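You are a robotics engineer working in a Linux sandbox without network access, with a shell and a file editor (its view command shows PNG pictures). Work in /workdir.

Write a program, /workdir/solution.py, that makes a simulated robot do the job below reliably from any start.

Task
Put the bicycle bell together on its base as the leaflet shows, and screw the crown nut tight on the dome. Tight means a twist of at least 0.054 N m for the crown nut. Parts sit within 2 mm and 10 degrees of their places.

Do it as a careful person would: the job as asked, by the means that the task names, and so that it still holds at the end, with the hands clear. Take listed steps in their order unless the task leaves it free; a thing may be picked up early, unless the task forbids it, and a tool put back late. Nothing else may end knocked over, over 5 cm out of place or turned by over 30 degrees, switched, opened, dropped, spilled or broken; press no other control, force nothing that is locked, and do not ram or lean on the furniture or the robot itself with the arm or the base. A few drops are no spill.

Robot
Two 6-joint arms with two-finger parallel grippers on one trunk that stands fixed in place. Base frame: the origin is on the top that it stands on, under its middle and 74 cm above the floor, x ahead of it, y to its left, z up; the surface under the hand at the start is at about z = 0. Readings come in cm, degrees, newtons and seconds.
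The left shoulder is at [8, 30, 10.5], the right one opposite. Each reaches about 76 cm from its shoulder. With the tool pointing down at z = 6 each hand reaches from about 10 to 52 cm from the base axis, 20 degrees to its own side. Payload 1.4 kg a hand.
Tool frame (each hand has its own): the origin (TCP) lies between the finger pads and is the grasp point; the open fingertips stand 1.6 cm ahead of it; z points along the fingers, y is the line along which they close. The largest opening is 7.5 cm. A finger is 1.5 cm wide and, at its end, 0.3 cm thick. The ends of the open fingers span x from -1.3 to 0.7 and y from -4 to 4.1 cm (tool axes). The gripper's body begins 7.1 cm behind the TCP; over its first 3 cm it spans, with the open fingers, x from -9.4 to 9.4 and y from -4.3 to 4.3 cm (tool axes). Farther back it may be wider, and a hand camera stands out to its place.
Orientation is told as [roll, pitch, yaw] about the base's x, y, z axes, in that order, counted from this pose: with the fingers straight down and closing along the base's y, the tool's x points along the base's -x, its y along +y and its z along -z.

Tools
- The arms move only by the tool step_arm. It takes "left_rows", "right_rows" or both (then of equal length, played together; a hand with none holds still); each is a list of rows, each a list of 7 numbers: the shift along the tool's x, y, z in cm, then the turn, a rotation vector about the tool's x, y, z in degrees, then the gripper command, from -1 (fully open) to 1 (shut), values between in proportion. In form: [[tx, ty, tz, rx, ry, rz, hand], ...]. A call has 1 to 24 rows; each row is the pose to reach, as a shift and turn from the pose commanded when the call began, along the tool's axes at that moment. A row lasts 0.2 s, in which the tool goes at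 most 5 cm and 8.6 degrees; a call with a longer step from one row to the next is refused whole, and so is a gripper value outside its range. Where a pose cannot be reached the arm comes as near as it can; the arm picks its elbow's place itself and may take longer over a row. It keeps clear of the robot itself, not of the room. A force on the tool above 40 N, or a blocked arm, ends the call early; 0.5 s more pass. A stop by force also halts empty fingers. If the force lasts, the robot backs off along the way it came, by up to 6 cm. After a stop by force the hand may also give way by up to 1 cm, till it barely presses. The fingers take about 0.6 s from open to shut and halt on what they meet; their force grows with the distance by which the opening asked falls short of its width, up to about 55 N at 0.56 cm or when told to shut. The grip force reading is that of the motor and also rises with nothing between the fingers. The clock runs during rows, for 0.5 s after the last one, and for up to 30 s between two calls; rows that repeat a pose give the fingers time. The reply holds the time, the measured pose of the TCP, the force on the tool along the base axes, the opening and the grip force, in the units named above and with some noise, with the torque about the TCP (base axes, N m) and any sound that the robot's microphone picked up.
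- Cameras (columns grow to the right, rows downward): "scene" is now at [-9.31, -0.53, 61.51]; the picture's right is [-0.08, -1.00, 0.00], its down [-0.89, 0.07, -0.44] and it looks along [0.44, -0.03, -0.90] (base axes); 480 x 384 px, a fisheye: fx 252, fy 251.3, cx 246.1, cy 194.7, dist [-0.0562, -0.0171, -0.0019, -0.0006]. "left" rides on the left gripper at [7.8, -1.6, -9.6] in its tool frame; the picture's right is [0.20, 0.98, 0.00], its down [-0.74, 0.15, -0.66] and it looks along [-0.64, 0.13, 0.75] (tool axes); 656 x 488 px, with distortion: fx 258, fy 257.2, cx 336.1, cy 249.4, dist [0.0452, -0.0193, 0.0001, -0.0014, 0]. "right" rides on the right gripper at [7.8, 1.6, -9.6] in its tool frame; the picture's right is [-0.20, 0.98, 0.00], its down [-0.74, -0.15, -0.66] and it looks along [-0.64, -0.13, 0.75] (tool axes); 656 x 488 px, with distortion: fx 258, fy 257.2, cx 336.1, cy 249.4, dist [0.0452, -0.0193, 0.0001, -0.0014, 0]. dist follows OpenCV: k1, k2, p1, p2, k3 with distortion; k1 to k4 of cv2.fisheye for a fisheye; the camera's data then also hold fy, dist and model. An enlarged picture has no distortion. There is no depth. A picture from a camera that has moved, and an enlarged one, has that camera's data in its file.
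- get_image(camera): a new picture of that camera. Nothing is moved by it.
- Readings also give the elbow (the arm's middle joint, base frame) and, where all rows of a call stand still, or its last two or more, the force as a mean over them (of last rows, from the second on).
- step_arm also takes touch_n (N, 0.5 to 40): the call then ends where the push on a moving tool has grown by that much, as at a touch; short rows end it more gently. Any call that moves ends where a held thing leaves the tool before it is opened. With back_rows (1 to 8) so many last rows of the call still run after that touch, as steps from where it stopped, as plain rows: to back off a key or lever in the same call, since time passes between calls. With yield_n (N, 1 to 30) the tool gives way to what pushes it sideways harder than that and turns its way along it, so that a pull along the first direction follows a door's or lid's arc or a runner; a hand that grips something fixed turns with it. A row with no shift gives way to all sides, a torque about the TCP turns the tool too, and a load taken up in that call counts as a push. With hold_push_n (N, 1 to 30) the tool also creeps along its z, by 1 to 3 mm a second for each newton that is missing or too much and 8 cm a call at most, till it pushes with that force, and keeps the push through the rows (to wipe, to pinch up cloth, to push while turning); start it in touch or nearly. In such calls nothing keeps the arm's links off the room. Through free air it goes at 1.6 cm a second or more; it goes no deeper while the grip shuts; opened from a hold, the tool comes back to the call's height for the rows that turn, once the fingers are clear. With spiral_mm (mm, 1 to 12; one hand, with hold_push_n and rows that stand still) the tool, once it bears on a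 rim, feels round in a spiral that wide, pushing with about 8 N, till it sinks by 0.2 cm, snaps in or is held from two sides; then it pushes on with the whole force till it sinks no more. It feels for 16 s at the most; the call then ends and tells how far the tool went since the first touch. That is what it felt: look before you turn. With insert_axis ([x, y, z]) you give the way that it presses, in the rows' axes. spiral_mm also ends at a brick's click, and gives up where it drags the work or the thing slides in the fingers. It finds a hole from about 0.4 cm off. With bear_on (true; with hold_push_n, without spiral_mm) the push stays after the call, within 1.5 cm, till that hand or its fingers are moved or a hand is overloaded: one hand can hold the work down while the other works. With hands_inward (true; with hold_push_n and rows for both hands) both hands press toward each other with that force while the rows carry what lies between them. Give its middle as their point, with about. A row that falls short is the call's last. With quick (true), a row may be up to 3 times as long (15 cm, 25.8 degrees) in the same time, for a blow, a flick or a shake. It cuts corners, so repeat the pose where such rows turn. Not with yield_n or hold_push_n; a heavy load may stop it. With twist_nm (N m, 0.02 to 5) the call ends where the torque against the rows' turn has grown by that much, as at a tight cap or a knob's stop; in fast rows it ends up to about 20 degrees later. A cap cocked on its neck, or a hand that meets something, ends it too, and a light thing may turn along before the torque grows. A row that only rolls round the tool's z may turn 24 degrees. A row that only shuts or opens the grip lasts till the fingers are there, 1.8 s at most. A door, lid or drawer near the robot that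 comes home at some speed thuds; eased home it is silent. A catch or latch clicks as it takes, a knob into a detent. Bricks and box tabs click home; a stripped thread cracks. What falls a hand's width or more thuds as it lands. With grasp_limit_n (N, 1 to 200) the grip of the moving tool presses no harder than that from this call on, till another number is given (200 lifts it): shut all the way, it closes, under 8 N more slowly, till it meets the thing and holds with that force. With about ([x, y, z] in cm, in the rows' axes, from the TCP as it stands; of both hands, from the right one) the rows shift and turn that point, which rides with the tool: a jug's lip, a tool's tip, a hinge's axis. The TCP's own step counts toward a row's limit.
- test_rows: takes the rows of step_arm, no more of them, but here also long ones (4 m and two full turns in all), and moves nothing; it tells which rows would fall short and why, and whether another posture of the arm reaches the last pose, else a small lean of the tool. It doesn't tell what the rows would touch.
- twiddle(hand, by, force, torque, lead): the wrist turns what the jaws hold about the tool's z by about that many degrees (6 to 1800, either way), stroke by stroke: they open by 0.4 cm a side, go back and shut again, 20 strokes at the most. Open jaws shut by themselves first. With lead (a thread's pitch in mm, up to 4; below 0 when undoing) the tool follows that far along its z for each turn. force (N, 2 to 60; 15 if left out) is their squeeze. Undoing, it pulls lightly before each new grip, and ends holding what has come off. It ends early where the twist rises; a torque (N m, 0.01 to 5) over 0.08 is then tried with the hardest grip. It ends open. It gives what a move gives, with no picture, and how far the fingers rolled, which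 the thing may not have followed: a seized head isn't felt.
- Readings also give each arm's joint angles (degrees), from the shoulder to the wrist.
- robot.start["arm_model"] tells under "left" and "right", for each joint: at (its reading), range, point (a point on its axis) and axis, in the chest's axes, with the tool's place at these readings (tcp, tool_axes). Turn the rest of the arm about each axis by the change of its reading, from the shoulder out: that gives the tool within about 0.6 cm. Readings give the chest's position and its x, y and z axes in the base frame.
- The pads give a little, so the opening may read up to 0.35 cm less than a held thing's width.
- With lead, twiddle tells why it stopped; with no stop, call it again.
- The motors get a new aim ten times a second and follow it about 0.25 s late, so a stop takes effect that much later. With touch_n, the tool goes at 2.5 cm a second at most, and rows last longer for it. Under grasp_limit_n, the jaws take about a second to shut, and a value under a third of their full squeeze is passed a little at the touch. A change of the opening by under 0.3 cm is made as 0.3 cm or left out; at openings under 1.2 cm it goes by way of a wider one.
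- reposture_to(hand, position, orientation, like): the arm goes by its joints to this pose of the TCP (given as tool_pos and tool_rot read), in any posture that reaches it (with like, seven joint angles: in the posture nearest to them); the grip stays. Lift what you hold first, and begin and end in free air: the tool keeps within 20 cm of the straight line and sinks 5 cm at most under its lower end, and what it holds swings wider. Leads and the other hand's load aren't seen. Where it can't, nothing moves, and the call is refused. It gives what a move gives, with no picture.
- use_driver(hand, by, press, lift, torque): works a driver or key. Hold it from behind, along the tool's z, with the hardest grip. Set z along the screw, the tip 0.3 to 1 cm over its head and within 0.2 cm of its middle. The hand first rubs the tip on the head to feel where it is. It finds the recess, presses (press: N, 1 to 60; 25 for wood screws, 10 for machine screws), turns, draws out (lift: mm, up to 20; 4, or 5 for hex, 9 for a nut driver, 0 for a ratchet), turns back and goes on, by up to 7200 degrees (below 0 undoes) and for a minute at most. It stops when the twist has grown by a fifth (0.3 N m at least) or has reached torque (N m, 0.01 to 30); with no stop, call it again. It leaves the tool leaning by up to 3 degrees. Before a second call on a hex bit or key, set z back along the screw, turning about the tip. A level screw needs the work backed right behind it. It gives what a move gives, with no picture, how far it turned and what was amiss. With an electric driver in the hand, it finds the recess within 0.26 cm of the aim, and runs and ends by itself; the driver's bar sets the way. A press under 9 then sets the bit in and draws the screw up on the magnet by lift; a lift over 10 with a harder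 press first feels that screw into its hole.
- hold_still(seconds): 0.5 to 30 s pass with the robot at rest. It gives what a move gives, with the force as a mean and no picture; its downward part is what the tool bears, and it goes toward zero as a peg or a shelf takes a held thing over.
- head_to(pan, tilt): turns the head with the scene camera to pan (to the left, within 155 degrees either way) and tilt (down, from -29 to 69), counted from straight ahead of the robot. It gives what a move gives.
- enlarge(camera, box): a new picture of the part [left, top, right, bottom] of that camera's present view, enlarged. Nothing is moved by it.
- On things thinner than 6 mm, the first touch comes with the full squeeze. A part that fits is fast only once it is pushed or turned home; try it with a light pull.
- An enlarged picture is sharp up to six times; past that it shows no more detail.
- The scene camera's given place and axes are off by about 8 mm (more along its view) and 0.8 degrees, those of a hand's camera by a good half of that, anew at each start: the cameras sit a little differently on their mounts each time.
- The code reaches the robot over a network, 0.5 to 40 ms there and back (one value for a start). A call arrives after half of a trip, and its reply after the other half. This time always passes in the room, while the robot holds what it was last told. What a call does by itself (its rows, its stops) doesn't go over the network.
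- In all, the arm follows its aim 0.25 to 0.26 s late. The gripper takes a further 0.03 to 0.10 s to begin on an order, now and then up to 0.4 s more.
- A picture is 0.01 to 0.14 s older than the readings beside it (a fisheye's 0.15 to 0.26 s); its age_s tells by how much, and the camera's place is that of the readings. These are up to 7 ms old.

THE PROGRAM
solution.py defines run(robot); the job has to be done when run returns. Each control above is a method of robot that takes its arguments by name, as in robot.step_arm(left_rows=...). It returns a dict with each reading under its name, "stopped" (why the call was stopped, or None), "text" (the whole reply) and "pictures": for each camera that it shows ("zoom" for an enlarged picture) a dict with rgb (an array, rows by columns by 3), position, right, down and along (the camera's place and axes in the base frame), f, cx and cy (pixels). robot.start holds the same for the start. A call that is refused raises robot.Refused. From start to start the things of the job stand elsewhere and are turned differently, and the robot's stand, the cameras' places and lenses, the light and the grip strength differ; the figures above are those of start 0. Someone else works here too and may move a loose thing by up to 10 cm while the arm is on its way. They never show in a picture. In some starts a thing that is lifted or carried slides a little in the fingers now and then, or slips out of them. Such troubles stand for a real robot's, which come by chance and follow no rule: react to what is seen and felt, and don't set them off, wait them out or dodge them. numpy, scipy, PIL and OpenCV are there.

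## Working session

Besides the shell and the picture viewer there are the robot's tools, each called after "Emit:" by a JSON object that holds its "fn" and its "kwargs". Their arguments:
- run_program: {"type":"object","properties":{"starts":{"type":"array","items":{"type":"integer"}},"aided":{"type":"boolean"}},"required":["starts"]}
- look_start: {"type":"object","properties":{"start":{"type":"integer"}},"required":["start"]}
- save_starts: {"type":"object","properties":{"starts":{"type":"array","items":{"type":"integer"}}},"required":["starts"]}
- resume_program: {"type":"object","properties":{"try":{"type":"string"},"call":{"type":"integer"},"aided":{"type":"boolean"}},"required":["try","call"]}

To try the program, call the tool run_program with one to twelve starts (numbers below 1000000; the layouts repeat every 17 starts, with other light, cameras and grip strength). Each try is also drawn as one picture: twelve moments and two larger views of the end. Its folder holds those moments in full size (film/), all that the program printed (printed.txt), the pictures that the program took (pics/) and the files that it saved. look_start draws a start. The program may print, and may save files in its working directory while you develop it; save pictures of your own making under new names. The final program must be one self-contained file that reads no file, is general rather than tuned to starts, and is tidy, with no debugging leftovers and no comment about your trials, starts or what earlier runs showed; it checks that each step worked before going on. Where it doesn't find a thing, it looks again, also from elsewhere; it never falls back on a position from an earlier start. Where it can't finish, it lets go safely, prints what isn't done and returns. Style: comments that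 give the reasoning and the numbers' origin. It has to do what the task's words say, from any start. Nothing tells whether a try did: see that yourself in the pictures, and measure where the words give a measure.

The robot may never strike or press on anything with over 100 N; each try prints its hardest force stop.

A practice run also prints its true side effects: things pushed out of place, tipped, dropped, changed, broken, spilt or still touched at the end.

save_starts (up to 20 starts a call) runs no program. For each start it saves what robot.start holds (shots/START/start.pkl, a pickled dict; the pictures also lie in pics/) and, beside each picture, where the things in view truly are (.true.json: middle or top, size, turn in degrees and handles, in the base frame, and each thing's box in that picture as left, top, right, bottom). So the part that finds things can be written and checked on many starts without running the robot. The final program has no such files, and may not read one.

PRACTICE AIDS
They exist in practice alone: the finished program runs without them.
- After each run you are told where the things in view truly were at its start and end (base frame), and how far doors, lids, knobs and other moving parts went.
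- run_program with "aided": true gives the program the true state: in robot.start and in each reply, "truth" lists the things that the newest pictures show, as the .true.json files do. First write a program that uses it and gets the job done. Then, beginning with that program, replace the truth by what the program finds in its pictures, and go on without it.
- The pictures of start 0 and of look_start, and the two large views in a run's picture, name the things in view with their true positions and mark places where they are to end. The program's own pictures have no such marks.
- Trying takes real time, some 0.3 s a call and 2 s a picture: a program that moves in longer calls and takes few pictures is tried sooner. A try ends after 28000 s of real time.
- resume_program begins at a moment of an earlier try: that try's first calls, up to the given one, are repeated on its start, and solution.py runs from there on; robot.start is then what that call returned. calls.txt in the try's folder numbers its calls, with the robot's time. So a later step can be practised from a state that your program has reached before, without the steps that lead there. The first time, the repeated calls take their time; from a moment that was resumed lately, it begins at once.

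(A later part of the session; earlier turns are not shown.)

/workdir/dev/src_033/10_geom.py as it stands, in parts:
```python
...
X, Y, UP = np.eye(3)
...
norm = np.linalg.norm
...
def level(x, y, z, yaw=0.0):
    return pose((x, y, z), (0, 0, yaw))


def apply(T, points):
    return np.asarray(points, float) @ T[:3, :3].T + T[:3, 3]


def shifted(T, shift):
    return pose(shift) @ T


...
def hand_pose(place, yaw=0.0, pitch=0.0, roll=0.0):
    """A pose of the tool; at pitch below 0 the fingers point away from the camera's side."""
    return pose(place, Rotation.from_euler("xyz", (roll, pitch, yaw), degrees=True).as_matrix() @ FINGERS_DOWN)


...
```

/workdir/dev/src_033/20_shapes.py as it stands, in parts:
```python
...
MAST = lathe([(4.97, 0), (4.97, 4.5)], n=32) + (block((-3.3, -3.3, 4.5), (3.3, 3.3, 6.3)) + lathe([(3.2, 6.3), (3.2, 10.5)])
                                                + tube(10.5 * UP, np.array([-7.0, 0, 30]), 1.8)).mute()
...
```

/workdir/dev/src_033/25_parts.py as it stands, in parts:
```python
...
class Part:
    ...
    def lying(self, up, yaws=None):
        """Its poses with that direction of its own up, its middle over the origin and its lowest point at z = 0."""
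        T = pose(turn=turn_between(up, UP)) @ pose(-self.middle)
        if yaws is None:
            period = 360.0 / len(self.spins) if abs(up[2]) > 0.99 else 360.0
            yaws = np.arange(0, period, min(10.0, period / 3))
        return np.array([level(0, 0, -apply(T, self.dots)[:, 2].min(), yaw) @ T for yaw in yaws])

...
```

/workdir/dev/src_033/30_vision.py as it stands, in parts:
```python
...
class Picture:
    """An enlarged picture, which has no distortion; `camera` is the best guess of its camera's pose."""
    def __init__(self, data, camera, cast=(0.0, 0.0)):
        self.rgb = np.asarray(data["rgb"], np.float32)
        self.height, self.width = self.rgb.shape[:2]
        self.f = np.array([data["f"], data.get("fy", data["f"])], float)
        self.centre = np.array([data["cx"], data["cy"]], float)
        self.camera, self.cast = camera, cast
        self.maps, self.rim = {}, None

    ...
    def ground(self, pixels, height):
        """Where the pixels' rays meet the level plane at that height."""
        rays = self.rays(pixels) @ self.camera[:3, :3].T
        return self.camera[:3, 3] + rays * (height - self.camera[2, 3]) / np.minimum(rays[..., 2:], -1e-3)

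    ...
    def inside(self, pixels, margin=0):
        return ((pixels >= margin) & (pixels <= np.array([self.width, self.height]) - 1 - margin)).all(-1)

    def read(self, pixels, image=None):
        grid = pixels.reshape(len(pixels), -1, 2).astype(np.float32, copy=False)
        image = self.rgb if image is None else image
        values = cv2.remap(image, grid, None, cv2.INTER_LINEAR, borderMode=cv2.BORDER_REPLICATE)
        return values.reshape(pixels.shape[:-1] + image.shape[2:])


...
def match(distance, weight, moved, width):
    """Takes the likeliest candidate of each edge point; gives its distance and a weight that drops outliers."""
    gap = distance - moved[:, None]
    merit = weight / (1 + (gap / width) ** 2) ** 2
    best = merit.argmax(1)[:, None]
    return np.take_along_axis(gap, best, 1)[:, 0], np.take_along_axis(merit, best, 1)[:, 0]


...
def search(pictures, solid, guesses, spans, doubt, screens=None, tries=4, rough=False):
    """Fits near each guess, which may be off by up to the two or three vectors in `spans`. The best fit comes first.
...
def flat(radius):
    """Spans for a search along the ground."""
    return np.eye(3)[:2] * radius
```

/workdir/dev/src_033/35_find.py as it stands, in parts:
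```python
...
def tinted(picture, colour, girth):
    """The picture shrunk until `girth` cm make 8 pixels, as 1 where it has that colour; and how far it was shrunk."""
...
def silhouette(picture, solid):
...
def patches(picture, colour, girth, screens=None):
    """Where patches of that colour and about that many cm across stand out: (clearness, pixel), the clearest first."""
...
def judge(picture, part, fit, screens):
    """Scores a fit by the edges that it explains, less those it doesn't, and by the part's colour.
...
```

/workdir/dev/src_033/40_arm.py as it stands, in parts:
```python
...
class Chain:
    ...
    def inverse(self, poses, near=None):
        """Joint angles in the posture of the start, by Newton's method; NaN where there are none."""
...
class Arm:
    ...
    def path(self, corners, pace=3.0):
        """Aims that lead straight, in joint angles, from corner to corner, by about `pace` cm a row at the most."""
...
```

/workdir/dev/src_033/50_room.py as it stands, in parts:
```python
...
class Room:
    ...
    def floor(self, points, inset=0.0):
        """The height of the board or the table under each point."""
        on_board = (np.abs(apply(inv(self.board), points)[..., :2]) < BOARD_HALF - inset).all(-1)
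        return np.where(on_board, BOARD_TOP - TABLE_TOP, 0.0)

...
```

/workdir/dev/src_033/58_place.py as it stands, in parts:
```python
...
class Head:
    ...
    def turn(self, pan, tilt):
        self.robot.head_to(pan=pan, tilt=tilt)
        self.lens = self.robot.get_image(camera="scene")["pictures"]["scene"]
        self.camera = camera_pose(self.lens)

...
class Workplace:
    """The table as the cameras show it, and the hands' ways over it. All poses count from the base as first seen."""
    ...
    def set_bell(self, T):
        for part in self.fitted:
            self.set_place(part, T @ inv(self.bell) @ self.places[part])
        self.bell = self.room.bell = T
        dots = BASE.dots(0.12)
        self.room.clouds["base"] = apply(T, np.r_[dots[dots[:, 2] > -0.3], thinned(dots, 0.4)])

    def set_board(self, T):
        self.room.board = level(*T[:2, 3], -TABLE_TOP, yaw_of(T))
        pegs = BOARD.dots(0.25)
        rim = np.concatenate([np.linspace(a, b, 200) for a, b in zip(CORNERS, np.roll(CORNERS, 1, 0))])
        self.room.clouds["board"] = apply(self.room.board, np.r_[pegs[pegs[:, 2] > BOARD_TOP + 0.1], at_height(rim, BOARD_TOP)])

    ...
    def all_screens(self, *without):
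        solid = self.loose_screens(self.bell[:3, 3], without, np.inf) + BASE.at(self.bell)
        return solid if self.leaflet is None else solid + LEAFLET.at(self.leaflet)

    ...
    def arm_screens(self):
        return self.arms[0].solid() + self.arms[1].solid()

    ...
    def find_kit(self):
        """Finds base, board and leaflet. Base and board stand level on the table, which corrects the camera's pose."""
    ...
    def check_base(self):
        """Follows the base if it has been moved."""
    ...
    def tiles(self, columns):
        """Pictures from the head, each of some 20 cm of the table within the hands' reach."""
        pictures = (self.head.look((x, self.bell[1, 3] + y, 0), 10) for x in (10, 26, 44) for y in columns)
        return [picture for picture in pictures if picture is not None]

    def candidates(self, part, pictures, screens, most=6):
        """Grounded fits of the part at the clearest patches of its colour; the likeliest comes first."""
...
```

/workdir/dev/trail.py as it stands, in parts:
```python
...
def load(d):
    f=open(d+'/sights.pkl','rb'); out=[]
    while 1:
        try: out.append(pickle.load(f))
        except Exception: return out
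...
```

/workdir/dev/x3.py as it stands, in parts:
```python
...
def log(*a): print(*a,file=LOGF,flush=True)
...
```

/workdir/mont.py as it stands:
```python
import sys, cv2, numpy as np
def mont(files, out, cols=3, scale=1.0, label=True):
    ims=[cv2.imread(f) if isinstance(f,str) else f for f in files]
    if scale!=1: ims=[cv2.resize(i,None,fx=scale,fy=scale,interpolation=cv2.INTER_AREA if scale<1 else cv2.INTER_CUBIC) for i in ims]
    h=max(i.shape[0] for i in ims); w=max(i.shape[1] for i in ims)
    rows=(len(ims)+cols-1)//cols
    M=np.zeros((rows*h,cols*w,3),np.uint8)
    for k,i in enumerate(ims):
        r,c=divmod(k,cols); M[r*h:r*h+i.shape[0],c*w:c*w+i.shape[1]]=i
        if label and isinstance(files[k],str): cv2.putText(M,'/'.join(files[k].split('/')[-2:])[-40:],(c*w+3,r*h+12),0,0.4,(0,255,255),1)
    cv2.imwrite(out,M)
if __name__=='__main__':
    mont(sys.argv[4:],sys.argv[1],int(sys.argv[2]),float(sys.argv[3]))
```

```bash
cd /workdir; cat dev/tools.py | head -40; ls dev; sed -n 60,229p src/10_geom.py
```

```text
import numpy as np, cv2, pickle, json
def load(n):
    if n.endswith('.png'): n=n[:-4]
    import os
    if os.path.exists(n+'.pkl'): p=pickle.load(open(n+'.pkl','rb'))
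    else: p={k:(np.array(v) if isinstance(v,list) else v) for k,v in json.load(open(n+'.json')).items()}
    p['rgb']=cv2.imread(n+'.png')[:,:,::-1].copy(); return p
def ray(p,uv):
    K=np.array([[p['f'],0,p['cx']],[0,p.get('fy',p['f']),p['cy']],[0,0,1.]]); uv=np.array(uv,float).reshape(-1,1,2)
    if p.get('model')=='fisheye': x=cv2.fisheye.undistortPoints(uv,K,np.array(p['dist'],float))[:,0]
    else: x=cv2.undistortPoints(uv,K,np.array(p.get('dist',np.zeros(5)),float))[:,0]
    d=x[:,:1]*p['right']+x[:,1:]*p['down']+p['along']; return d/np.linalg.norm(d,axis=1)[:,None]
def onz(p,uv,z):
    d=ray(p,uv); return p['position']+d*((z-p['position'][2])/d[:,2:])
def tri(obs):
    A=np.zeros((3,3));b=np.zeros(3)
    for p,uv in obs:
        d=ray(p,uv)[0];M=np.eye(3)-np.outer(d,d);A+=M;b+=M@p['position']
    return np.linalg.solve(A,b)
a4.py
a7.pkl
a7.py
a7b.py
a7c.py
a7d.py
all020.pkl
base2.pkl
baseT.pkl
build.sh
c_base.py
c_base2.py
c_dome.py
c_finger.py
c_finger2.py
c_more.py
c_parts.py
c_pegs.py
calib.py
calib2.py
e1.py
e2.py
e3.py
e4.py
e5.py
ed.py
env.py
f1.py
f2.py
f3.py
f4.py
f5.py
fake.py
fake8.py
far.pkl
finger.pkl
finger2.pkl
g1.py
g2.py
g3.py
g4.py
g5.py
g6.py
h1.py
h2.py
h3.py
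h4.py
h5.py
h6.py
h7.py
h8.py
i1.py
i2.py
i3.py
i4.py
j1.py
j2.py
k1.py
k2.py
k3.py
kin.py
lc.sh
lg.sh
lib0.py
ls.sh
old_vision.py
s1.py
s2.py
s3.py
s4.py
sc_b.pkl
sol013.py
springref.pkl
springs.pkl
src_013
src_020
src_026
src_028
src_029
src_030
src_032
src_033
src_before_job
t1.py
t1b.py
t2.py
t3.py
tools.py
trail.py
trail2.py
x0.py
x1.py
x2.py
x3.py
x4.py
x5.py
x6.py
x7.py
x8.py
    return pose(pivot, turn) @ pose(-np.asarray(pivot)) @ T


def offset(A, B):
    """The shift and turn that take pose A to pose B, in A's axes."""
    D = inv(A) @ B
    return np.r_[D[:3, 3], rotvec(D)]


def yaw_of(T):
    return np.degrees(np.arctan2(T[..., 1, 0] - T[..., 0, 1], T[..., 0, 0] + T[..., 1, 1]))


def bearing(vector):
    return np.degrees(np.arctan2(vector[1], vector[0]))


def tilt_of(T):
    return np.degrees(np.arccos(np.clip(T[2, 2], -1, 1)))


def angle_between(a, b):
    return np.degrees(np.arccos(np.clip((unit(a) * unit(b)).sum(-1), -1, 1)))


def turn_between(a, b):
    """The shortest turn, as a rotation vector, that takes direction a to direction b."""
    axis = next((axis for axis in np.cross(a, [b, Y]) if norm(axis) > 1e-6), UP)
    return angle_between(a, b) * unit(axis)


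def wrap(angle, period=360.0):
    return (angle + period / 2) % period - period / 2


def hand_pose(place, yaw=0.0, pitch=0.0, roll=0.0):
    """A pose of the tool; at pitch below 0 the fingers point away from the camera's side."""
    return pose(place, Rotation.from_euler("xyz", (roll, pitch, yaw), degrees=True).as_matrix() @ FINGERS_DOWN)


def thinned(points, spacing):
    """One point from each cube of that size: the highest."""
    points = points[np.argsort(-points[:, 2])]
    cubes = np.floor(points / spacing).astype(np.int64) @ np.array([1, 1 << 20, 1 << 40])
    return points[np.unique(cubes, return_index=True)[1]]


# ----------------------------------------------------------------------------------------------
# Solids: meshes that know which of their edges show in a picture.
# ----------------------------------------------------------------------------------------------

class Solid:
    """Triangles, which hide what lies behind them, and edges with the normals of their two faces."""

    FIELDS = ("triangles", "ends", "normals", "sharp")

    def __init__(self, triangles, ends, normals, sharp):
        self.triangles, self.ends, self.normals, self.sharp = triangles, ends, normals, sharp

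    def __add__(self, other):
        return Solid(*(np.concatenate([getattr(self, k), getattr(other, k)]) for k in self.FIELDS))

    def at(self, T):
        return Solid(apply(T, self.triangles), apply(T, self.ends), self.normals @ T[:3, :3].T, self.sharp)

    def middle(self):
        return (self.triangles.min((0, 1)) + self.triangles.max((0, 1))) / 2

    def size(self):
        return np.ptp(self.triangles, axis=(0, 1)).max()

    def dots(self, spacing):
        """Points all over the surface, about that far apart."""
        sides = norm(self.triangles - np.roll(self.triangles, 1, 1), axis=2).max(1)
        splits, dots = np.ceil(sides / spacing + 1e-6).astype(int), []
        for n in np.unique(splits):
            shares = np.array([(i, j, n - i - j) for i in range(n + 1) for j in range(n + 1 - i)]) / n
            dots.append((shares @ self.triangles[splits == n]).reshape(-1, 3))
        return thinned(np.concatenate(dots), spacing)

    def mute(self):
        """The same solid as a mere screen, whose own edges aren't looked for."""
        return Solid(self.triangles, self.ends[:0], self.normals[:0], self.sharp[:0])

    def markings(self):
        """The same solid with only those edges that are drawn on its faces."""
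        drawn = (self.normals[:, 0] == self.normals[:, 1]).all(1)
        return Solid(self.triangles, self.ends[drawn], self.normals[drawn], self.sharp[drawn])


def loft(rings, hollow=False, crease=33.0):
    """A skin over rings of points (anticlockwise, from the bottom up); capped unless it closes on itself.

    Faces that meet at more than `crease` degrees make a sharp edge; other edges show only as outline.
    """
    rings = np.array(rings, float)
    if hollow:
        rings = np.concatenate([rings, rings[:1]])
    else:
        middles = np.broadcast_to(rings.mean(1, keepdims=True), rings.shape)
        rings = np.concatenate([middles[:1], rings, middles[-1:]])
    beside = np.roll(rings, -1, 1)
    a, b, c, d = rings[:-1], beside[:-1], beside[1:], rings[1:]
    faces = unit(np.cross(c - a, d - b))
    triangles = np.concatenate([np.stack(t, 2).reshape(-1, 3, 3) for t in ((a, b, c), (a, c, d))])
    ends = np.concatenate([np.stack(e, 2).reshape(-1, 2, 3) for e in ((a, b), (a, d))])
    normals = np.concatenate([np.stack([faces, np.roll(faces, 1, k)], 2).reshape(-1, 2, 3) for k in (0, 1)])
    bend = (normals[:, 0] * normals[:, 1]).sum(1)
    keep = (norm(ends[:, 0] - ends[:, 1], axis=1) > 1e-6) & (bend < 1 - 1e-9)
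    return Solid(triangles, ends[keep], normals[keep], bend[keep] < np.cos(np.radians(crease)))


def circle(radius, centre=(0, 0), n=24, span=None):
    t = np.radians(np.linspace(*span, n) if span else np.arange(n) * 360.0 / n)
    return np.c_[np.cos(t), np.sin(t)] * radius + centre


def at_height(outline, z):
    return np.c_[outline, np.full(len(outline), z)]


def prism(outline, bottom, top):
    return loft([at_height(outline, bottom), at_height(outline, top)])


def lathe(profile, centre=(0, 0), n=24, **how):
    """A turned solid; the profile lists (radius, height)."""
    return loft([at_height(circle(r, centre, n), z) for r, z in profile], **how)


def pin(centre, radius, bottom, top, chamfer):
    return lathe([(radius, bottom), (radius, top - chamfer), (radius - chamfer, top)], centre, 20)


def capsule(start, end, radius):
    """The outline of a bar with round ends whose centres lie on the x axis."""
    return np.r_[circle(radius, (end, 0), 11, (-90, 90)), circle(radius, (start, 0), 11, (90, 270))]


def block(low, high):
    return prism(np.array([low[:2], (high[0], low[1]), high[:2], (low[0], high[1])]), low[2], high[2])


def tube(start, end, radius):
    return lathe([(radius, 0), (radius, norm(end - start))], n=8).at(pose(start, turn_between(UP, end - start)))


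def rounded_box(low, high, radius):
    rings = []
    for slope in (-90, -60, -30, -0.01, 0.01, 30, 60, 90):
        r = max(radius * np.cos(np.radians(slope)), 1e-3)
        z = (high[2] - radius if slope > 0 else low[2] + radius) + radius * np.sin(np.radians(slope))
        x0, y0, x1, y1 = low[0] + radius, low[1] + radius, high[0] - radius, high[1] - radius
        corners = enumerate([(x1, y1), (x0, y1), (x0, y0), (x1, y0)])
        rings.append(at_height(np.concatenate([circle(r, c, 4, (90 * k, 90 * k + 90)) for k, c in corners]), z))
    return loft(rings, crease=60.0)


def marking(outline, z, side=1.0):
    """A closed line on a level face, such as a hole's rim; side -1 puts it on an underside."""
    points = at_height(outline, z)
    normals = np.broadcast_to(UP * side, (len(points), 2, 3))
    ends = np.stack([points, np.roll(points, -1, 0)], 1)
    return Solid(np.zeros((0, 3, 3)), ends, normals, np.ones(len(points), bool))


def cog(count, root, tip, foot, crest, phase=0.0, pitch=None):
    """The outline of `count` teeth, `foot` wide at the root radius and `crest` wide at the tip radius."""
    tooth = np.array([(root, -foot / 2), (tip, -crest / 2), (tip, crest / 2), (root, foot / 2)])
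    angles = phase + (pitch or 360.0 / count) * np.arange(count)
```

```bash
cd /workdir; cat > dev/rv.py <<'E'
# replay of the head's survey on recorded runs
exec(open('/workdir/dev/env.py').read())
class Replay:
    Refused=KeyError
    def __init__(s,run):
        s.start=pickle.load(open('/workdir/shots/0/start.pkl','rb')); s.run=run
        s.z=[f for f in sorted(glob.glob(run+'/pics/0*_zoom.png')) if os.path.basename(f)[3]=='_']; s.k=0
    def head_to(s,**k): pass
    def get_image(s,camera): return {'pictures':{'scene':load(s.run+'/pics/002_scene')}}
    def enlarge(s,camera,box):
        s.k+=1; return {'pictures':{'zoom':load(s.z[s.k-1])}}
def setup(run):
    W=Workplace(Replay(run)); W.head.turn(0,55); W.find_kit()
    def park(arm): arm.angles=arm.chain.inverse(hand_pose((24, 40 * arm.outward, 14)))[0]
    W.park=park
    return W
E
cat > /tmp/t2.py <<'E'
exec(open('/workdir/dev/rv.py').read())
W=setup('runs/033_start254')
for a in W.arms: W.park(a)
W.check_base(); tiles=W.tiles((-21,0,21)); part=W.parts[4]
ims=[]
for screens in (W.all_screens(part)+W.arm_screens(), W.all_screens(part)+W.arm_screens()+MAST):
    spots=[(c,k,px) for k,p in enumerate(tiles) for c,px in patches(p,part.colour,part.girth,screens) if p.inside(px,12)]
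    for c,k,px in sorted(spots,key=lambda s:-s[0])[:14]: print(round(c,2),k,tiles[k].ground(px,.5))
    print([ (round(f.score,2),f.T[:3,3].round(1)) for f in W.candidates(part,tiles,screens)])
for k in range(3):
    m,sh=tinted(tiles[k],part.colour,part.girth); im=tiles[k].rgb[:,:,::-1].astype(np.uint8).copy()
    M=cv2.resize(m,im.shape[1::-1],interpolation=cv2.INTER_NEAREST); im[...,1]=np.maximum(im[...,1],M*200); im[...,2]=np.maximum(im[...,2],silhouette(tiles[k],screens)*200); ims.append(im)
cv2.imwrite('v.png',np.hstack(ims))
E
python3 /tmp/t2.py
```

```text
0.37 6 [ 29.565 -20.982   0.5  ]
0.24 2 [ 3.397 38.533  0.5  ]
0.21 5 [13.911 30.066  0.5  ]
0.21 3 [ 29.415 -20.887   0.5  ]
0.19 5 [35.231 40.083  0.5  ]
0.19 2 [13.778 30.151  0.5  ]
0.13 4 [21.604 -7.097  0.5  ]
0.12 0 [ 16.369 -33.361   0.5  ]
0.11 5 [22.123 11.839  0.5  ]
0.11 4 [22.351 11.671  0.5  ]
0.11 3 [21.472 -6.777  0.5  ]
0.1 0 [21.328 -6.852  0.5  ]
0.1 1 [21.94 11.63  0.5 ]
0.09 1 [21.369 -6.598  0.5  ]
[(np.float64(0.19), array([ 28.5, -21.7,   1.3])), (np.float64(0.15), array([19.6, -6.3,  1.5])), (np.float64(0.11), array([12.6, 31.6,  0. ])), (np.float64(0.08), array([ 4.5, 38.1,  0.6])), (np.float64(0.06), array([33.5, 40.7,  0. ])), (np.float64(0.06), array([ 14.7, -35. ,   0. ]))]
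0.37 6 [ 29.565 -20.982   0.5  ]
0.24 2 [ 3.397 38.533  0.5  ]
0.21 5 [13.911 30.066  0.5  ]
0.21 3 [ 29.415 -20.887   0.5  ]
0.19 5 [35.231 40.083  0.5  ]
0.19 2 [13.778 30.151  0.5  ]
0.13 4 [21.604 -7.097  0.5  ]
0.12 0 [ 16.369 -33.361   0.5  ]
0.11 5 [22.123 11.839  0.5  ]
0.11 4 [22.351 11.671  0.5  ]
0.11 3 [21.472 -6.777  0.5  ]
0.1 0 [21.328 -6.852  0.5  ]
0.1 1 [21.94 11.63  0.5 ]
0.09 1 [21.369 -6.598  0.5  ]
[(np.float64(0.19), array([ 28.5, -21.7,   1.3])), (np.float64(0.15), array([19.6, -6.3,  1.5])), (np.float64(0.11), array([12.6, 31.6,  0. ])), (np.float64(0.08), array([ 4.5, 38.1,  0.6])), (np.float64(0.06), array([33.5, 40.7,  0. ])), (np.float64(0.06), array([ 14.7, -35. ,   0. ]))]
```

View /workdir/v.png

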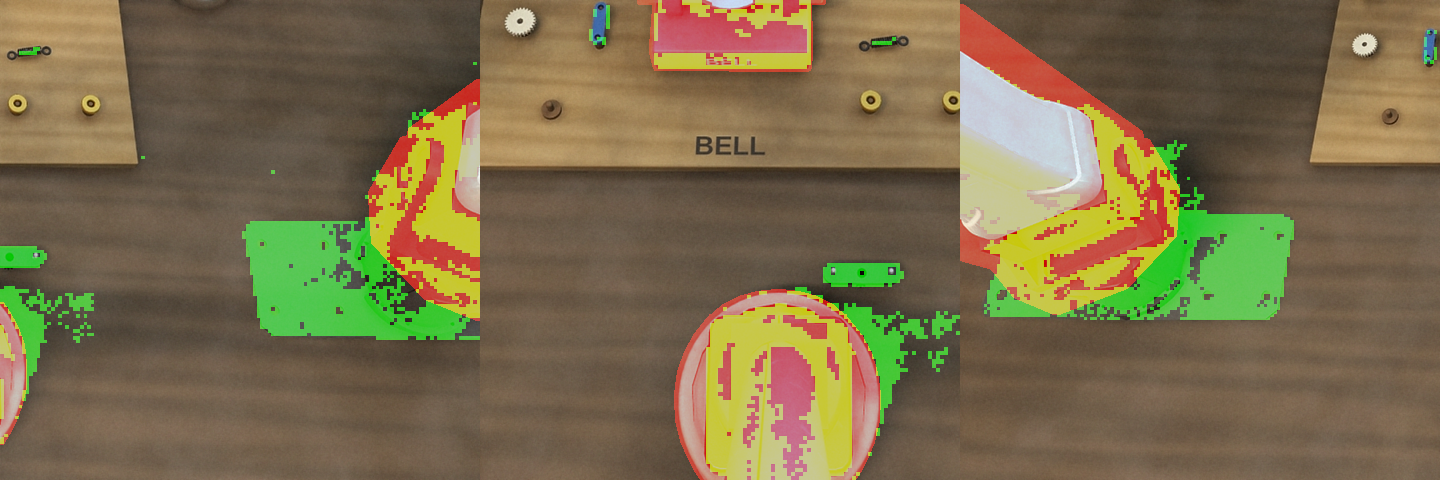

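```bash
cd /workdir; cat > /tmp/t3.py <<'E'
exec(open('/workdir/dev/rv.py').read())
import re
out={}
runs=sorted(glob.glob('runs/03[023]_start*'))+sorted(glob.glob('runs/02[6-9]_start*'))
for run in runs[int(sys.argv[1])::2]:
    try:
        W=setup(run)
        for a in W.arms: W.park(a)
        W.check_base(); tiles=W.tiles((-21,0,21))
    except Exception as e: print(run,'ERR',repr(e)[:80]); continue
    if any(abs(t.f[0]-1300)>600 for t in tiles): print(run,'odd',[int(t.f[0]) for t in tiles])
    for t in tiles: t.rgb=t.rgb.astype(np.uint8)
    out[run]=dict(tiles=[(t.rgb,t.f,t.centre,t.camera,t.cast) for t in tiles],bell=W.bell,board=W.room.board,leaflet=W.leaflet,head=W.head.camera)
pickle.dump(out,open(f'/tmp/tiles{sys.argv[1]}.pkl','wb')); print(len(out))
E
export OMP_NUM_THREADS=1; python3 /tmp/t3.py 0 & python3 /tmp/t3.py 1; wait; python3 - <<'E'
import json
for st in range(17):
    TR={}
    for c in('scene','left','right'):
        for x in json.load(open(f'/workdir/shots/{st}/pics/000_{c}.true.json'))['things']: TR.setdefault(x['name'],x)
    print(st,[(n,TR[n]['centre']) if n in TR else (n,None) for n in ('lever spring','rotor arm','bell dome','crown nut')])
E
```

```text
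runs/026_start141 ERR Trouble("the board isn't to be seen")
29
runs/026_start143 ERR Trouble("the board isn't to be seen")
runs/027_start162 ERR Trouble("the board isn't to be seen")
runs/028_start180 ERR Trouble("the board isn't to be seen")
28
0 [('lever spring', None), ('rotor arm', [22.1, -1.4, 1.0]), ('bell dome', [34.1, -20.1, 1.7]), ('crown nut', [42.3, -5.4, 1.4])]
1 [('lever spring', [35.7, -12.1, 1.2]), ('rotor arm', [14.1, -6.1, 1.0]), ('bell dome', [33.1, -24.3, 1.8]), ('crown nut', None)]
2 [('lever spring', [42.2, 14.9, 0.3]), ('rotor arm', [20.5, -11.0, 1.0]), ('bell dome', [36.4, -18.5, 2.0]), ('crown nut', [32.1, -26.5, 0.5])]
3 [('lever spring', None), ('rotor arm', [15.6, -2.8, 1.0]), ('bell dome', [28.8, -22.9, 1.1]), ('crown nut', [35.3, 19.1, 0.5])]
4 [('lever spring', [41.7, 17.0, 0.3]), ('rotor arm', [17.6, -3.7, 1.0]), ('bell dome', [41.3, -0.4, 2.0]), ('crown nut', [40.9, -14.5, 1.4])]
5 [('lever spring', None), ('rotor arm', [22.0, -7.1, 1.0]), ('bell dome', [31.0, -31.9, 1.1]), ('crown nut', [36.1, 8.6, 0.5])]
6 [('lever spring', [40.6, -11.7, 1.2]), ('rotor arm', [23.4, -1.7, 1.9]), ('bell dome', [41.6, -35.0, 1.1]), ('crown nut', [31.3, -34.3, 0.5])]
7 [('lever spring', [35.2, 30.9, 0.3]), ('rotor arm', [18.1, 16.3, 1.0]), ('bell dome', [34.0, -10.2, 1.7]), ('crown nut', [40.5, 12.0, 1.4])]
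8 [('lever spring', None), ('rotor arm', [16.4, -12.9, 1.9]), ('bell dome', [23.8, -30.5, 1.6]), ('crown nut', None)]
9 [('lever spring', [38.8, 7.7, 0.3]), ('rotor arm', [20.7, -10.2, 1.9]), ('bell dome', [29.2, -17.8, 2.0]), ('crown nut', [36.3, -29.8, 0.5])]
10 [('lever spring', [38.8, -17.6, 0.9]), ('rotor arm', [14.6, 4.5, 1.0]), ('bell dome', [31.8, -29.8, 1.1]), ('crown nut', None)]
11 [('lever spring', [36.8, -14.9, 0.8]), ('rotor arm', [19.2, 5.6, 1.0]), ('bell dome', [38.5, -8.5, 2.0]), ('crown nut', [32.2, 24.9, 0.5])]
12 [('lever spring', [41.8, -13.4, 1.2]), ('rotor arm', [25.0, 3.6, 1.9]), ('bell dome', [31.6, -23.5, 1.1]), ('crown nut', [42.9, -8.2, 1.4])]
13 [('lever spring', [31.8, 17.2, 0.3]), ('rotor arm', [20.2, -1.7, 1.0]), ('bell dome', [32.9, -13.0, 2.0]), ('crown nut', [44.0, 8.2, 0.7])]
14 [('lever spring', [37.0, -10.4, 0.3]), ('rotor arm', [18.9, 3.2, 1.0]), ('bell dome', [41.5, 8.6, 2.0]), ('crown nut', None)]
15 [('lever spring', [38.1, 29.7, 0.3]), ('rotor arm', [19.6, 19.8, 1.0]), ('bell dome', [38.1, -13.5, 1.1]), ('crown nut', None)]
16 [('lever spring', None), ('rotor arm', [6.8, -4.6, 1.0]), ('bell dome', [28.0, -20.0, 1.1]), ('crown nut', [32.0, -8.6, 1.4])]
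```

```bash
cd /workdir; for r in 026_start141 026_start143 027_start162 028_start180; do head -4 runs/$r/log.txt | cut -c1-120; done; cat > dev/rt.py <<'E'
exec(open('/workdir/dev/rv.py').read())
import re
D={**pickle.load(open('/tmp/tiles0.pkl','rb')),**pickle.load(open('/tmp/tiles1.pkl','rb'))}
W=Workplace(Replay('runs/033_start254'))
for a in W.arms: a.angles=a.chain.inverse(hand_pose((24, 40 * a.outward, 14)))[0]
REL={}
for run,d in D.items():
    if not os.path.exists(run+'/log.txt'): continue
    txt=open(run+'/log.txt').read(); lay=int(run.split('start')[1])%17
    for p in W.parts:
        m=re.search('PLAN '+p.name+r' [^\[]*\[([^\]]*)\]',txt)
        if m: REL.setdefault((lay,p.name),[]).append(np.array(m[1].split(),float)-d['bell'][:3,3])
def truths(run,p):
    lay=int(run.split('start')[1])%17; b=D[run]['bell']
    if 'ring' in p.name and 'spring' not in p.name: return apply(b,[(-6.2,-8.5,-5.4),(-6.2,-13.5,-5.4)])
    if lay==16 and 'rotor' in p.name: return [b[:3,3]+(-16.1,-7.6,-7)]
    r=REL.get((lay,p.name))
    return [] if not r else [apply(level(*(np.median(r,0)+b[:3,3])),p.middle*(1,1,1))]
def use(run):
    d=D[run]; W.places={}; W.set_bell(d['bell']); W.set_board(d['board']); W.leaflet=d['leaflet']; W.head.camera=d['head']
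    return [Picture(dict(rgb=t[0],f=t[1][0],fy=t[1][1],cx=t[2][0],cy=t[2][1]),t[3],t[4]) for t in d['tiles']]
E
cat > /tmp/t4.py <<'E'
exec(open('/workdir/dev/rt.py').read())
res={p.name:[] for p in W.parts}
for run in sorted(D):
    tiles=use(run); screens=W.all_screens()+W.arm_screens()
    for p in W.parts:
        tr=truths(run,p)
        if not len(tr) or 'second' in p.name: continue
        spots=sorted([(c,t.ground(px,W.room.floor(t.ground(px,.5))+.5)) for t in tiles for c,px in patches(t,p.colour,p.girth,screens) if t.inside(px,12)],key=lambda s:-s[0])
        kept=[];hit=(99,0)
        for c,pt in spots:
            if any(norm((pt-q)[:2])<1.2 for q in kept): continue
            kept.append(pt)
            if min(norm((pt-q)[:2]) for q in tr)<0.3*p.size+.6: hit=(len(kept),round(c,2)); break
        res[p.name].append((hit,run[5:].replace('_start','/')))
for n,r in res.items(): print(n,len(r),sorted(r,key=lambda x:x[0][1])[:7])
E
OMP_NUM_THREADS=1 python3 /tmp/t4.py | sed 's/np.float32//g'
```

```text
#1 t0 c2 find base  sup 0.76 n 259 [ 2.33 -0.47 -0.82  0.15 -0.04 -0.72]
#2 t0 c2 board 0.7920033830632324 sup 0.78 n 982 [ 0.01 -0.01 -0.05 -0.01  0.14  0.  ]
origin 0.9406174243865184 [-0.23  0.89  0.36]
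#3 t0 c3 leaflet  sup 1.00 n 342 [-7.07 16.3   0.52  0.04  0.19 24.14]
#1 t0 c2 find base  sup 0.72 n 260 [ 2.3   0.46 -1.03  0.13 -0.13 -0.18]
#2 t0 c2 board 0.7898261994206947 sup 0.71 n 982 [-0.11 -0.01  0.13 -0.57  0.29 -0.32]
origin 0.9242415344995707 [0.63 0.44 0.07]
#3 t0 c3 leaflet  sup 0.99 n 291 [-6.97 14.03  0.36  0.31 -0.22 29.54]
#1 t0 c2 find base  sup 0.75 n 265 [ 1.75  0.78 -0.29  0.57  0.26  0.2 ]
#2 t0 c2 board 0.8162972854089912 sup 0.79 n 1000 [ 0.01 -0.02  0.01  0.26  0.15  0.2 ]
origin 0.9680471900893564 [-1.4   0.66  0.41]
#3 t0 c3 leaflet  sup 0.99 n 310 [-1.77  4.97  0.43 -0.01  0.22 32.9 ]
#1 t0 c1 find base  sup 0.33 n 267 [ 5.26  0.98 -0.85  0.2   0.31 -4.2 ]
#2 t0 c2 find base  sup 0.77 n 266 [ 2.21 -1.2  -1.08  0.07 -0.88  0.1 ]
#3 t0 c2 board 0.810980435956177 sup 0.78 n 1008 [-0.04 -0.01  0.02  0.04  0.14  0.02]
origin 0.9337368215481873 [1.14 0.42 0.25]
thumb lever 54 [((99, 0), '026/147'), ((1, (0.26)), '032/229'), ((1, (0.27)), '026/144'), ((1, (0.27)), '030/205'), ((1, (0.27)), '030/212'), ((1, (0.27)), '032/224'), ((1, (0.29)), '026/146')]
lever spring 54 [((99, 0), '026/147'), ((4, (0.16)), '026/137'), ((5, (0.17)), '026/144'), ((5, (0.17)), '030/212'), ((3, (0.18)), '030/205'), ((3, (0.18)), '032/237'), ((4, (0.2)), '032/229')]
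double gear 54 [((99, 0), '026/147'), ((99, 0), '030/206'), ((1, (0.43)), '026/145'), ((1, (0.43)), '028/190'), ((1, (0.43)), '030/205'), ((1, (0.43)), '032/234'), ((1, (0.44)), '026/152')]
keeper link 54 [((99, 0), '026/147'), ((1, (0.28)), '032/230'), ((1, (0.3)), '026/146'), ((1, (0.3)), '033/248'), ((1, (0.31)), '032/224'), ((1, (0.33)), '026/137'), ((1, (0.33)), '027/163')]
rotor arm 57 [((11, (-0.02)), '033/254'), ((99, 0), '026/147'), ((2, (0.13)), '032/224'), ((2, (0.24)), '026/152'), ((1, (0.27)), '032/237'), ((1, (0.28)), '028/190'), ((1, (0.28)), '030/207')]
first striker ring 57 [((99, 0), '026/147'), ((2, (0.19)), '030/220'), ((2, (0.22)), '026/149'), ((2, (0.23)), '027/163'), ((2, (0.24)), '030/216'), ((2, (0.26)), '027/166'), ((2, (0.26)), '027/174')]
second striker ring 0 []
bell dome 54 [((99, 0), '026/146'), ((99, 0), '026/147'), ((99, 0), '027/163'), ((99, 0), '030/211'), ((99, 0), '030/214'), ((99, 0), '032/228'), ((99, 0), '032/231')]
crown nut 52 [((99, 0), '026/147'), ((3, (0.35)), '026/146'), ((3, (0.36)), '030/214'), ((3, (0.38)), '032/231'), ((1, (0.39)), '027/163'), ((3, (0.42)), '033/248'), ((3, (0.44)), '030/211')]
```

```bash
cd /workdir; cat > /tmp/t5.py <<'E'
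exec(open('/workdir/dev/rt.py').read())
def outlines(picture,part,screens):
    middle=picture.ground(np.array([picture.width,picture.height])/2,0.5)
    fits=search([picture],part.solid,shifted(part.lying(part.rests[0]),middle-0.5*UP),flat(13),(0.6,0.6,0.6,5,5,10),screens,tries=3,rough=True)
    return [judge(picture,part,f,screens) for f in fits]
runs=[r for r in sorted(D) if r[5:8] in('032','033')]
for run in runs[int(sys.argv[1])::2]:
    tiles=use(run); screens=W.all_screens()+W.arm_screens(); s=run[5:]
    for p in [W.parts[k] for k in (1,4,7,8)]:
        tr=truths(run,p)
        if not len(tr): continue
        t0=time.time(); fits=sorted([f for t in tiles for f in outlines(t,p,None)],key=lambda f:-f.score)
        good=[min(norm((apply(f.T,p.middle)-q)[:2]) for q in tr)<1.5 for f in fits]
        s+=f' | {p.name[-6:]} '+(f'rank {good.index(True)} {fits[good.index(True)].score:.2f}' if any(good) else 'none')+f' false {max([f.score for f,g in zip(fits,good) if not g]):.2f} {time.time()-t0:.0f}s'
    print(s,flush=True)
E
export OMP_NUM_THREADS=1; timeout 500 python3 /tmp/t5.py 0 > /tmp/o0 & timeout 500 python3 /tmp/t5.py 1 > /tmp/o1; wait; cat /tmp/o0 /tmp/o1
```

```text
Traceback (most recent call last):
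  File "/tmp/t5.py", line 12, in <module>
    t0=time.time(); fits=sorted([f for t in tiles for f in outlines(t,p,None)],key=lambda f:-f.score)
                                                           ~~~~~~~~^^^^^^^^^^
  File "/tmp/t5.py", line 5, in outlines
    return [judge(picture,part,f,screens) for f in fits]
            ~~~~~^^^^^^^^^^^^^^^^^^^^^^^^
  File "/workdir/src/35_find.py", line 63, in judge
    pixels = pixels[picture.inside(pixels) & in_sight(picture.camera, dots, screens)]
                                             ~~~~~~~~^^^^^^^^^^^^^^^^^^^^^^^^^^^^^^^
  File "/workdir/src/30_vision.py", line 95, in in_sight
    return ~hidden(apply(inv(camera), points), apply(inv(camera), screens.triangles))
                                                                  ^^^^^^^^^^^^^^^^^
AttributeError: 'NoneType' object has no attribute 'triangles'
Traceback (most recent call last):
  File "/tmp/t5.py", line 12, in <module>
    t0=time.time(); fits=sorted([f for t in tiles for f in outlines(t,p,None)],key=lambda f:-f.score)
                                                           ~~~~~~~~^^^^^^^^^^
  File "/tmp/t5.py", line 5, in outlines
    return [judge(picture,part,f,screens) for f in fits]
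            ~~~~~^^^^^^^^^^^^^^^^^^^^^^^^
  File "/workdir/src/35_find.py", line 63, in judge
    pixels = pixels[picture.inside(pixels) & in_sight(picture.camera, dots, screens)]
                                             ~~~~~~~~^^^^^^^^^^^^^^^^^^^^^^^^^^^^^^^
  File "/workdir/src/30_vision.py", line 95, in in_sight
    return ~hidden(apply(inv(camera), points), apply(inv(camera), screens.triangles))
                                                                  ^^^^^^^^^^^^^^^^^
AttributeError: 'NoneType' object has no attribute 'triangles'
```

```bash
cd /workdir; python3 - <<'E'
import re,glob,numpy as np
# recheck supports of parts that were truly in place
R={}
for f in sorted(glob.glob('runs/03[23]_start*/log.txt')):
    L=open(f).read().split('\n'); mode=False
    for i,l in enumerate(L):
        if l.startswith('FINAL'): mode=True; last=l[6:20]; continue
        m=re.match(r'#(\d+) t\d+ c\d+ watch (.*) sup ([\d.]+) n (\d+)',l)
        if mode and m: R.setdefault(m[2],[]).append((float(m[3]),int(m[4]),f[5:17],m[1],last))
        elif not l.startswith(('EARLIER','UNSEATED')): mode=False
for k,v in R.items():
    v.sort(); print(k,len(v),'counts<=150:',sum(x[1]<=150 for x in v)); [print('    ',x) for x in v[:6]]
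E
grep -l UNSEATED runs/03[23]*/log.txt
```

```text
thumb lever 133 counts<=150: 0
     (0.71, 397, '032_start229', '89', 'lever spring [')
     (0.73, 412, '033_start251', '92', 'lever spring [')
     (0.73, 415, '032_start226', '95', 'lever spring [')
     (0.73, 458, '033_start254', '87', 'lever spring [')
     (0.74, 311, '032_start229', '191', 'rotor arm [ 0.')
     (0.74, 432, '032_start234', '103', 'lever spring [')
lever spring 114 counts<=150: 0
     (0.72, 466, '033_start251', '203', 'thumb lever [ ')
     (0.72, 476, '032_start231', '218', 'thumb lever [-')
     (0.73, 470, '032_start226', '246', 'first striker ')
     (0.73, 503, '032_start226', '133', 'double gear [-')
     (0.74, 360, '032_start232', '286', 'first striker ')
     (0.74, 362, '032_start226', '284', 'second striker')
double gear 91 counts<=150: 0
     (0.68, 293, '032_start226', '285', 'second striker')
     (0.69, 348, '032_start231', '219', 'thumb lever [-')
     (0.7, 296, '032_start231', '335', 'second striker')
     (0.7, 384, '032_start224', '197', 'keeper link [ ')
     (0.71, 290, '032_start229', '266', 'second striker')
     (0.71, 293, '032_start230', '326', 'second striker')
keeper link 68 counts<=150: 0
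     (0.86, 300, '032_start226', '248', 'first striker ')
     (0.87, 301, '032_start229', '194', 'rotor arm [ 0.')
     (0.87, 323, '032_start234', '257', 'first striker ')
     (0.88, 252, '032_start226', '286', 'second striker')
     (0.88, 305, '032_start231', '304', 'first striker ')
     (0.88, 305, '032_start234', '298', 'second striker')
rotor arm 42 counts<=150: 0
     (0.75, 332, '033_start239', '274', 'second striker')
     (0.76, 292, '032_start224', '326', 'second striker')
     (0.76, 312, '032_start231', '338', 'second striker')
     (0.76, 328, '032_start221', '289', 'second striker')
     (0.76, 342, '032_start226', '287', 'second striker')
     (0.76, 364, '032_start229', '268', 'second striker')
first striker ring 21 counts<=150: 0
     (0.45, 392, '033_start241', '370', 'second striker')
     (0.75, 494, '032_start226', '288', 'second striker')
     (0.77, 503, '032_start229', '269', 'second striker')
     (0.79, 387, '032_start224', '327', 'second striker')
     (0.79, 419, '032_start230', '329', 'second striker')
     (0.8, 466, '033_start251', '326', 'second striker')
runs/032_start231/log.txt
runs/032_start235/log.txt
runs/032_start237/log.txt
runs/033_start241/log.txt
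runs/033_start251/log.txt
```

```bash
cd /workdir; sed -i 's/(0.6,0.6,0.6,5,5,10),screens,tries=3/(0.6,0.6,0.6,5,5,10),None,tries=3/; s/outlines(t,p,None)/outlines(t,p,screens)/' /tmp/t5.py; export OMP_NUM_THREADS=1; timeout 400 python3 /tmp/t5.py 0 > /tmp/o0 & timeout 400 python3 /tmp/t5.py 1 > /tmp/o1; wait; cat /tmp/o0 /tmp/o1
```

```text
032_start221 | spring rank 0 1.11 false 0.34 4s | or arm none false 0.55 4s | l dome rank 0 0.66 false 0.30 1s | wn nut rank 0 1.38 false 1.38 1s
032_start226 | spring rank 0 0.70 false 0.46 4s | or arm rank 0 1.15 false 0.29 4s | l dome rank 0 0.37 false 0.14 1s | wn nut rank 2 1.42 false 1.52 1s
032_start229 | spring rank 0 1.17 false 0.49 4s | or arm rank 0 1.04 false 0.21 4s | l dome none false 0.71 1s | wn nut rank 2 1.46 false 1.59 1s
032_start231 | spring none false 0.50 4s | or arm rank 0 1.11 false 0.54 5s | l dome none false 0.56 1s | wn nut none false 1.48 1s
032_start233 | spring rank 0 1.07 false 0.36 4s | or arm rank 0 1.10 false 0.32 5s | l dome rank 0 0.47 false 0.30 1s | wn nut rank 0 1.41 false 1.33 1s
032_start235 | spring rank 0 1.04 false 0.49 5s | or arm rank 0 1.03 false 0.54 4s | l dome rank 0 0.41 false 0.15 1s
033_start239 | spring rank 0 1.15 false 0.42 4s | or arm rank 0 1.08 false 0.64 4s | l dome rank 0 0.67 false 0.06 1s | wn nut rank 1 1.44 false 1.46 1s
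033_start241 | spring rank 0 1.15 false 0.47 4s | or arm rank 0 1.11 false 0.60 4s | l dome rank 0 0.31 false 0.10 1s | wn nut rank 0 1.46 false 1.37 1s
033_start243 | spring rank 0 0.75 false 0.63 4s | or arm rank 0 1.13 false 0.41 5s | l dome rank 0 0.41 false 0.27 1s | wn nut rank 0 1.44 false 0.99 1s
033_start247 | spring rank 1 0.48 false 0.52 4s | or arm rank 0 1.04 false 0.59 4s | l dome rank 0 0.60 false 0.12 1s | wn nut rank 0 1.53 false 1.47 1s
033_start249 | spring rank 0 0.62 false 0.47 4s | or arm rank 0 0.98 false 0.28 4s | l dome rank 0 0.57 false 0.08 1s | wn nut rank 0 1.45 false 1.37 1s
033_start253 | spring rank 0 0.98 false 0.51 4s | or arm rank 0 1.08 false 0.51 5s | l dome rank 0 0.36 false 0.16 1s | wn nut rank 0 1.42 false 1.39 1s
032_start224 | spring rank 0 1.14 false 0.25 4s | or arm rank 0 0.93 false 0.63 4s | l dome rank 0 0.28 false 0.04 1s | wn nut rank 0 1.49 false 1.39 1s
032_start228 | spring rank 0 0.94 false 0.48 4s | or arm rank 0 1.06 false 0.49 4s | l dome none false 0.54 1s | wn nut rank 3 1.15 false 1.37 1s
032_start230 | spring rank 0 0.37 false 0.25 4s | or arm rank 0 1.05 false 0.57 4s | l dome rank 0 0.37 false 0.28 1s | wn nut rank 0 1.50 false 1.08 1s
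032_start232 | spring rank 0 0.64 false 0.37 4s | or arm rank 0 0.99 false 0.19 5s | l dome rank 0 0.61 false 0.19 1s | wn nut rank 0 1.50 false 1.43 1s
032_start234 | spring rank 0 0.98 false 0.42 5s | or arm none false 0.38 6s | l dome rank 1 0.43 false 0.60 1s | wn nut rank 2 1.15 false 1.44 1s
032_start237 | spring rank 0 1.16 false 0.57 4s | or arm rank 0 0.90 false 0.04 4s | l dome rank 0 0.37 false 0.15 1s | wn nut rank 0 1.45 false 1.43 1s
033_start240 | spring rank 0 0.99 false 0.34 4s | or arm rank 0 1.02 false 0.34 4s | l dome rank 1 0.61 false 0.75 1s | wn nut rank 1 1.41 false 1.46 1s
033_start242 | or arm none false 0.45 4s
033_start244 | spring rank 0 0.81 false 0.35 4s | or arm rank 0 0.98 false 0.40 4s | l dome rank 0 0.52 false 0.22 1s | wn nut rank 1 1.50 false 1.51 1s
033_start248 | spring none false 0.30 4s | or arm rank 0 1.03 false 0.23 4s | l dome none false 0.55 1s | wn nut rank 2 0.81 false 1.43 1s
033_start251 | spring rank 0 1.00 false 0.56 4s | or arm none false 0.46 4s | l dome rank 1 0.47 false 0.56 1s | wn nut rank 2 1.11 false 1.48 1s
033_start254 | spring rank 0 1.23 false 0.44 4s | or arm rank 0 1.02 false 0.49 4s | l dome rank 0 0.30 false 0.14 1s | wn nut rank 1 1.43 false 1.56 1s
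```

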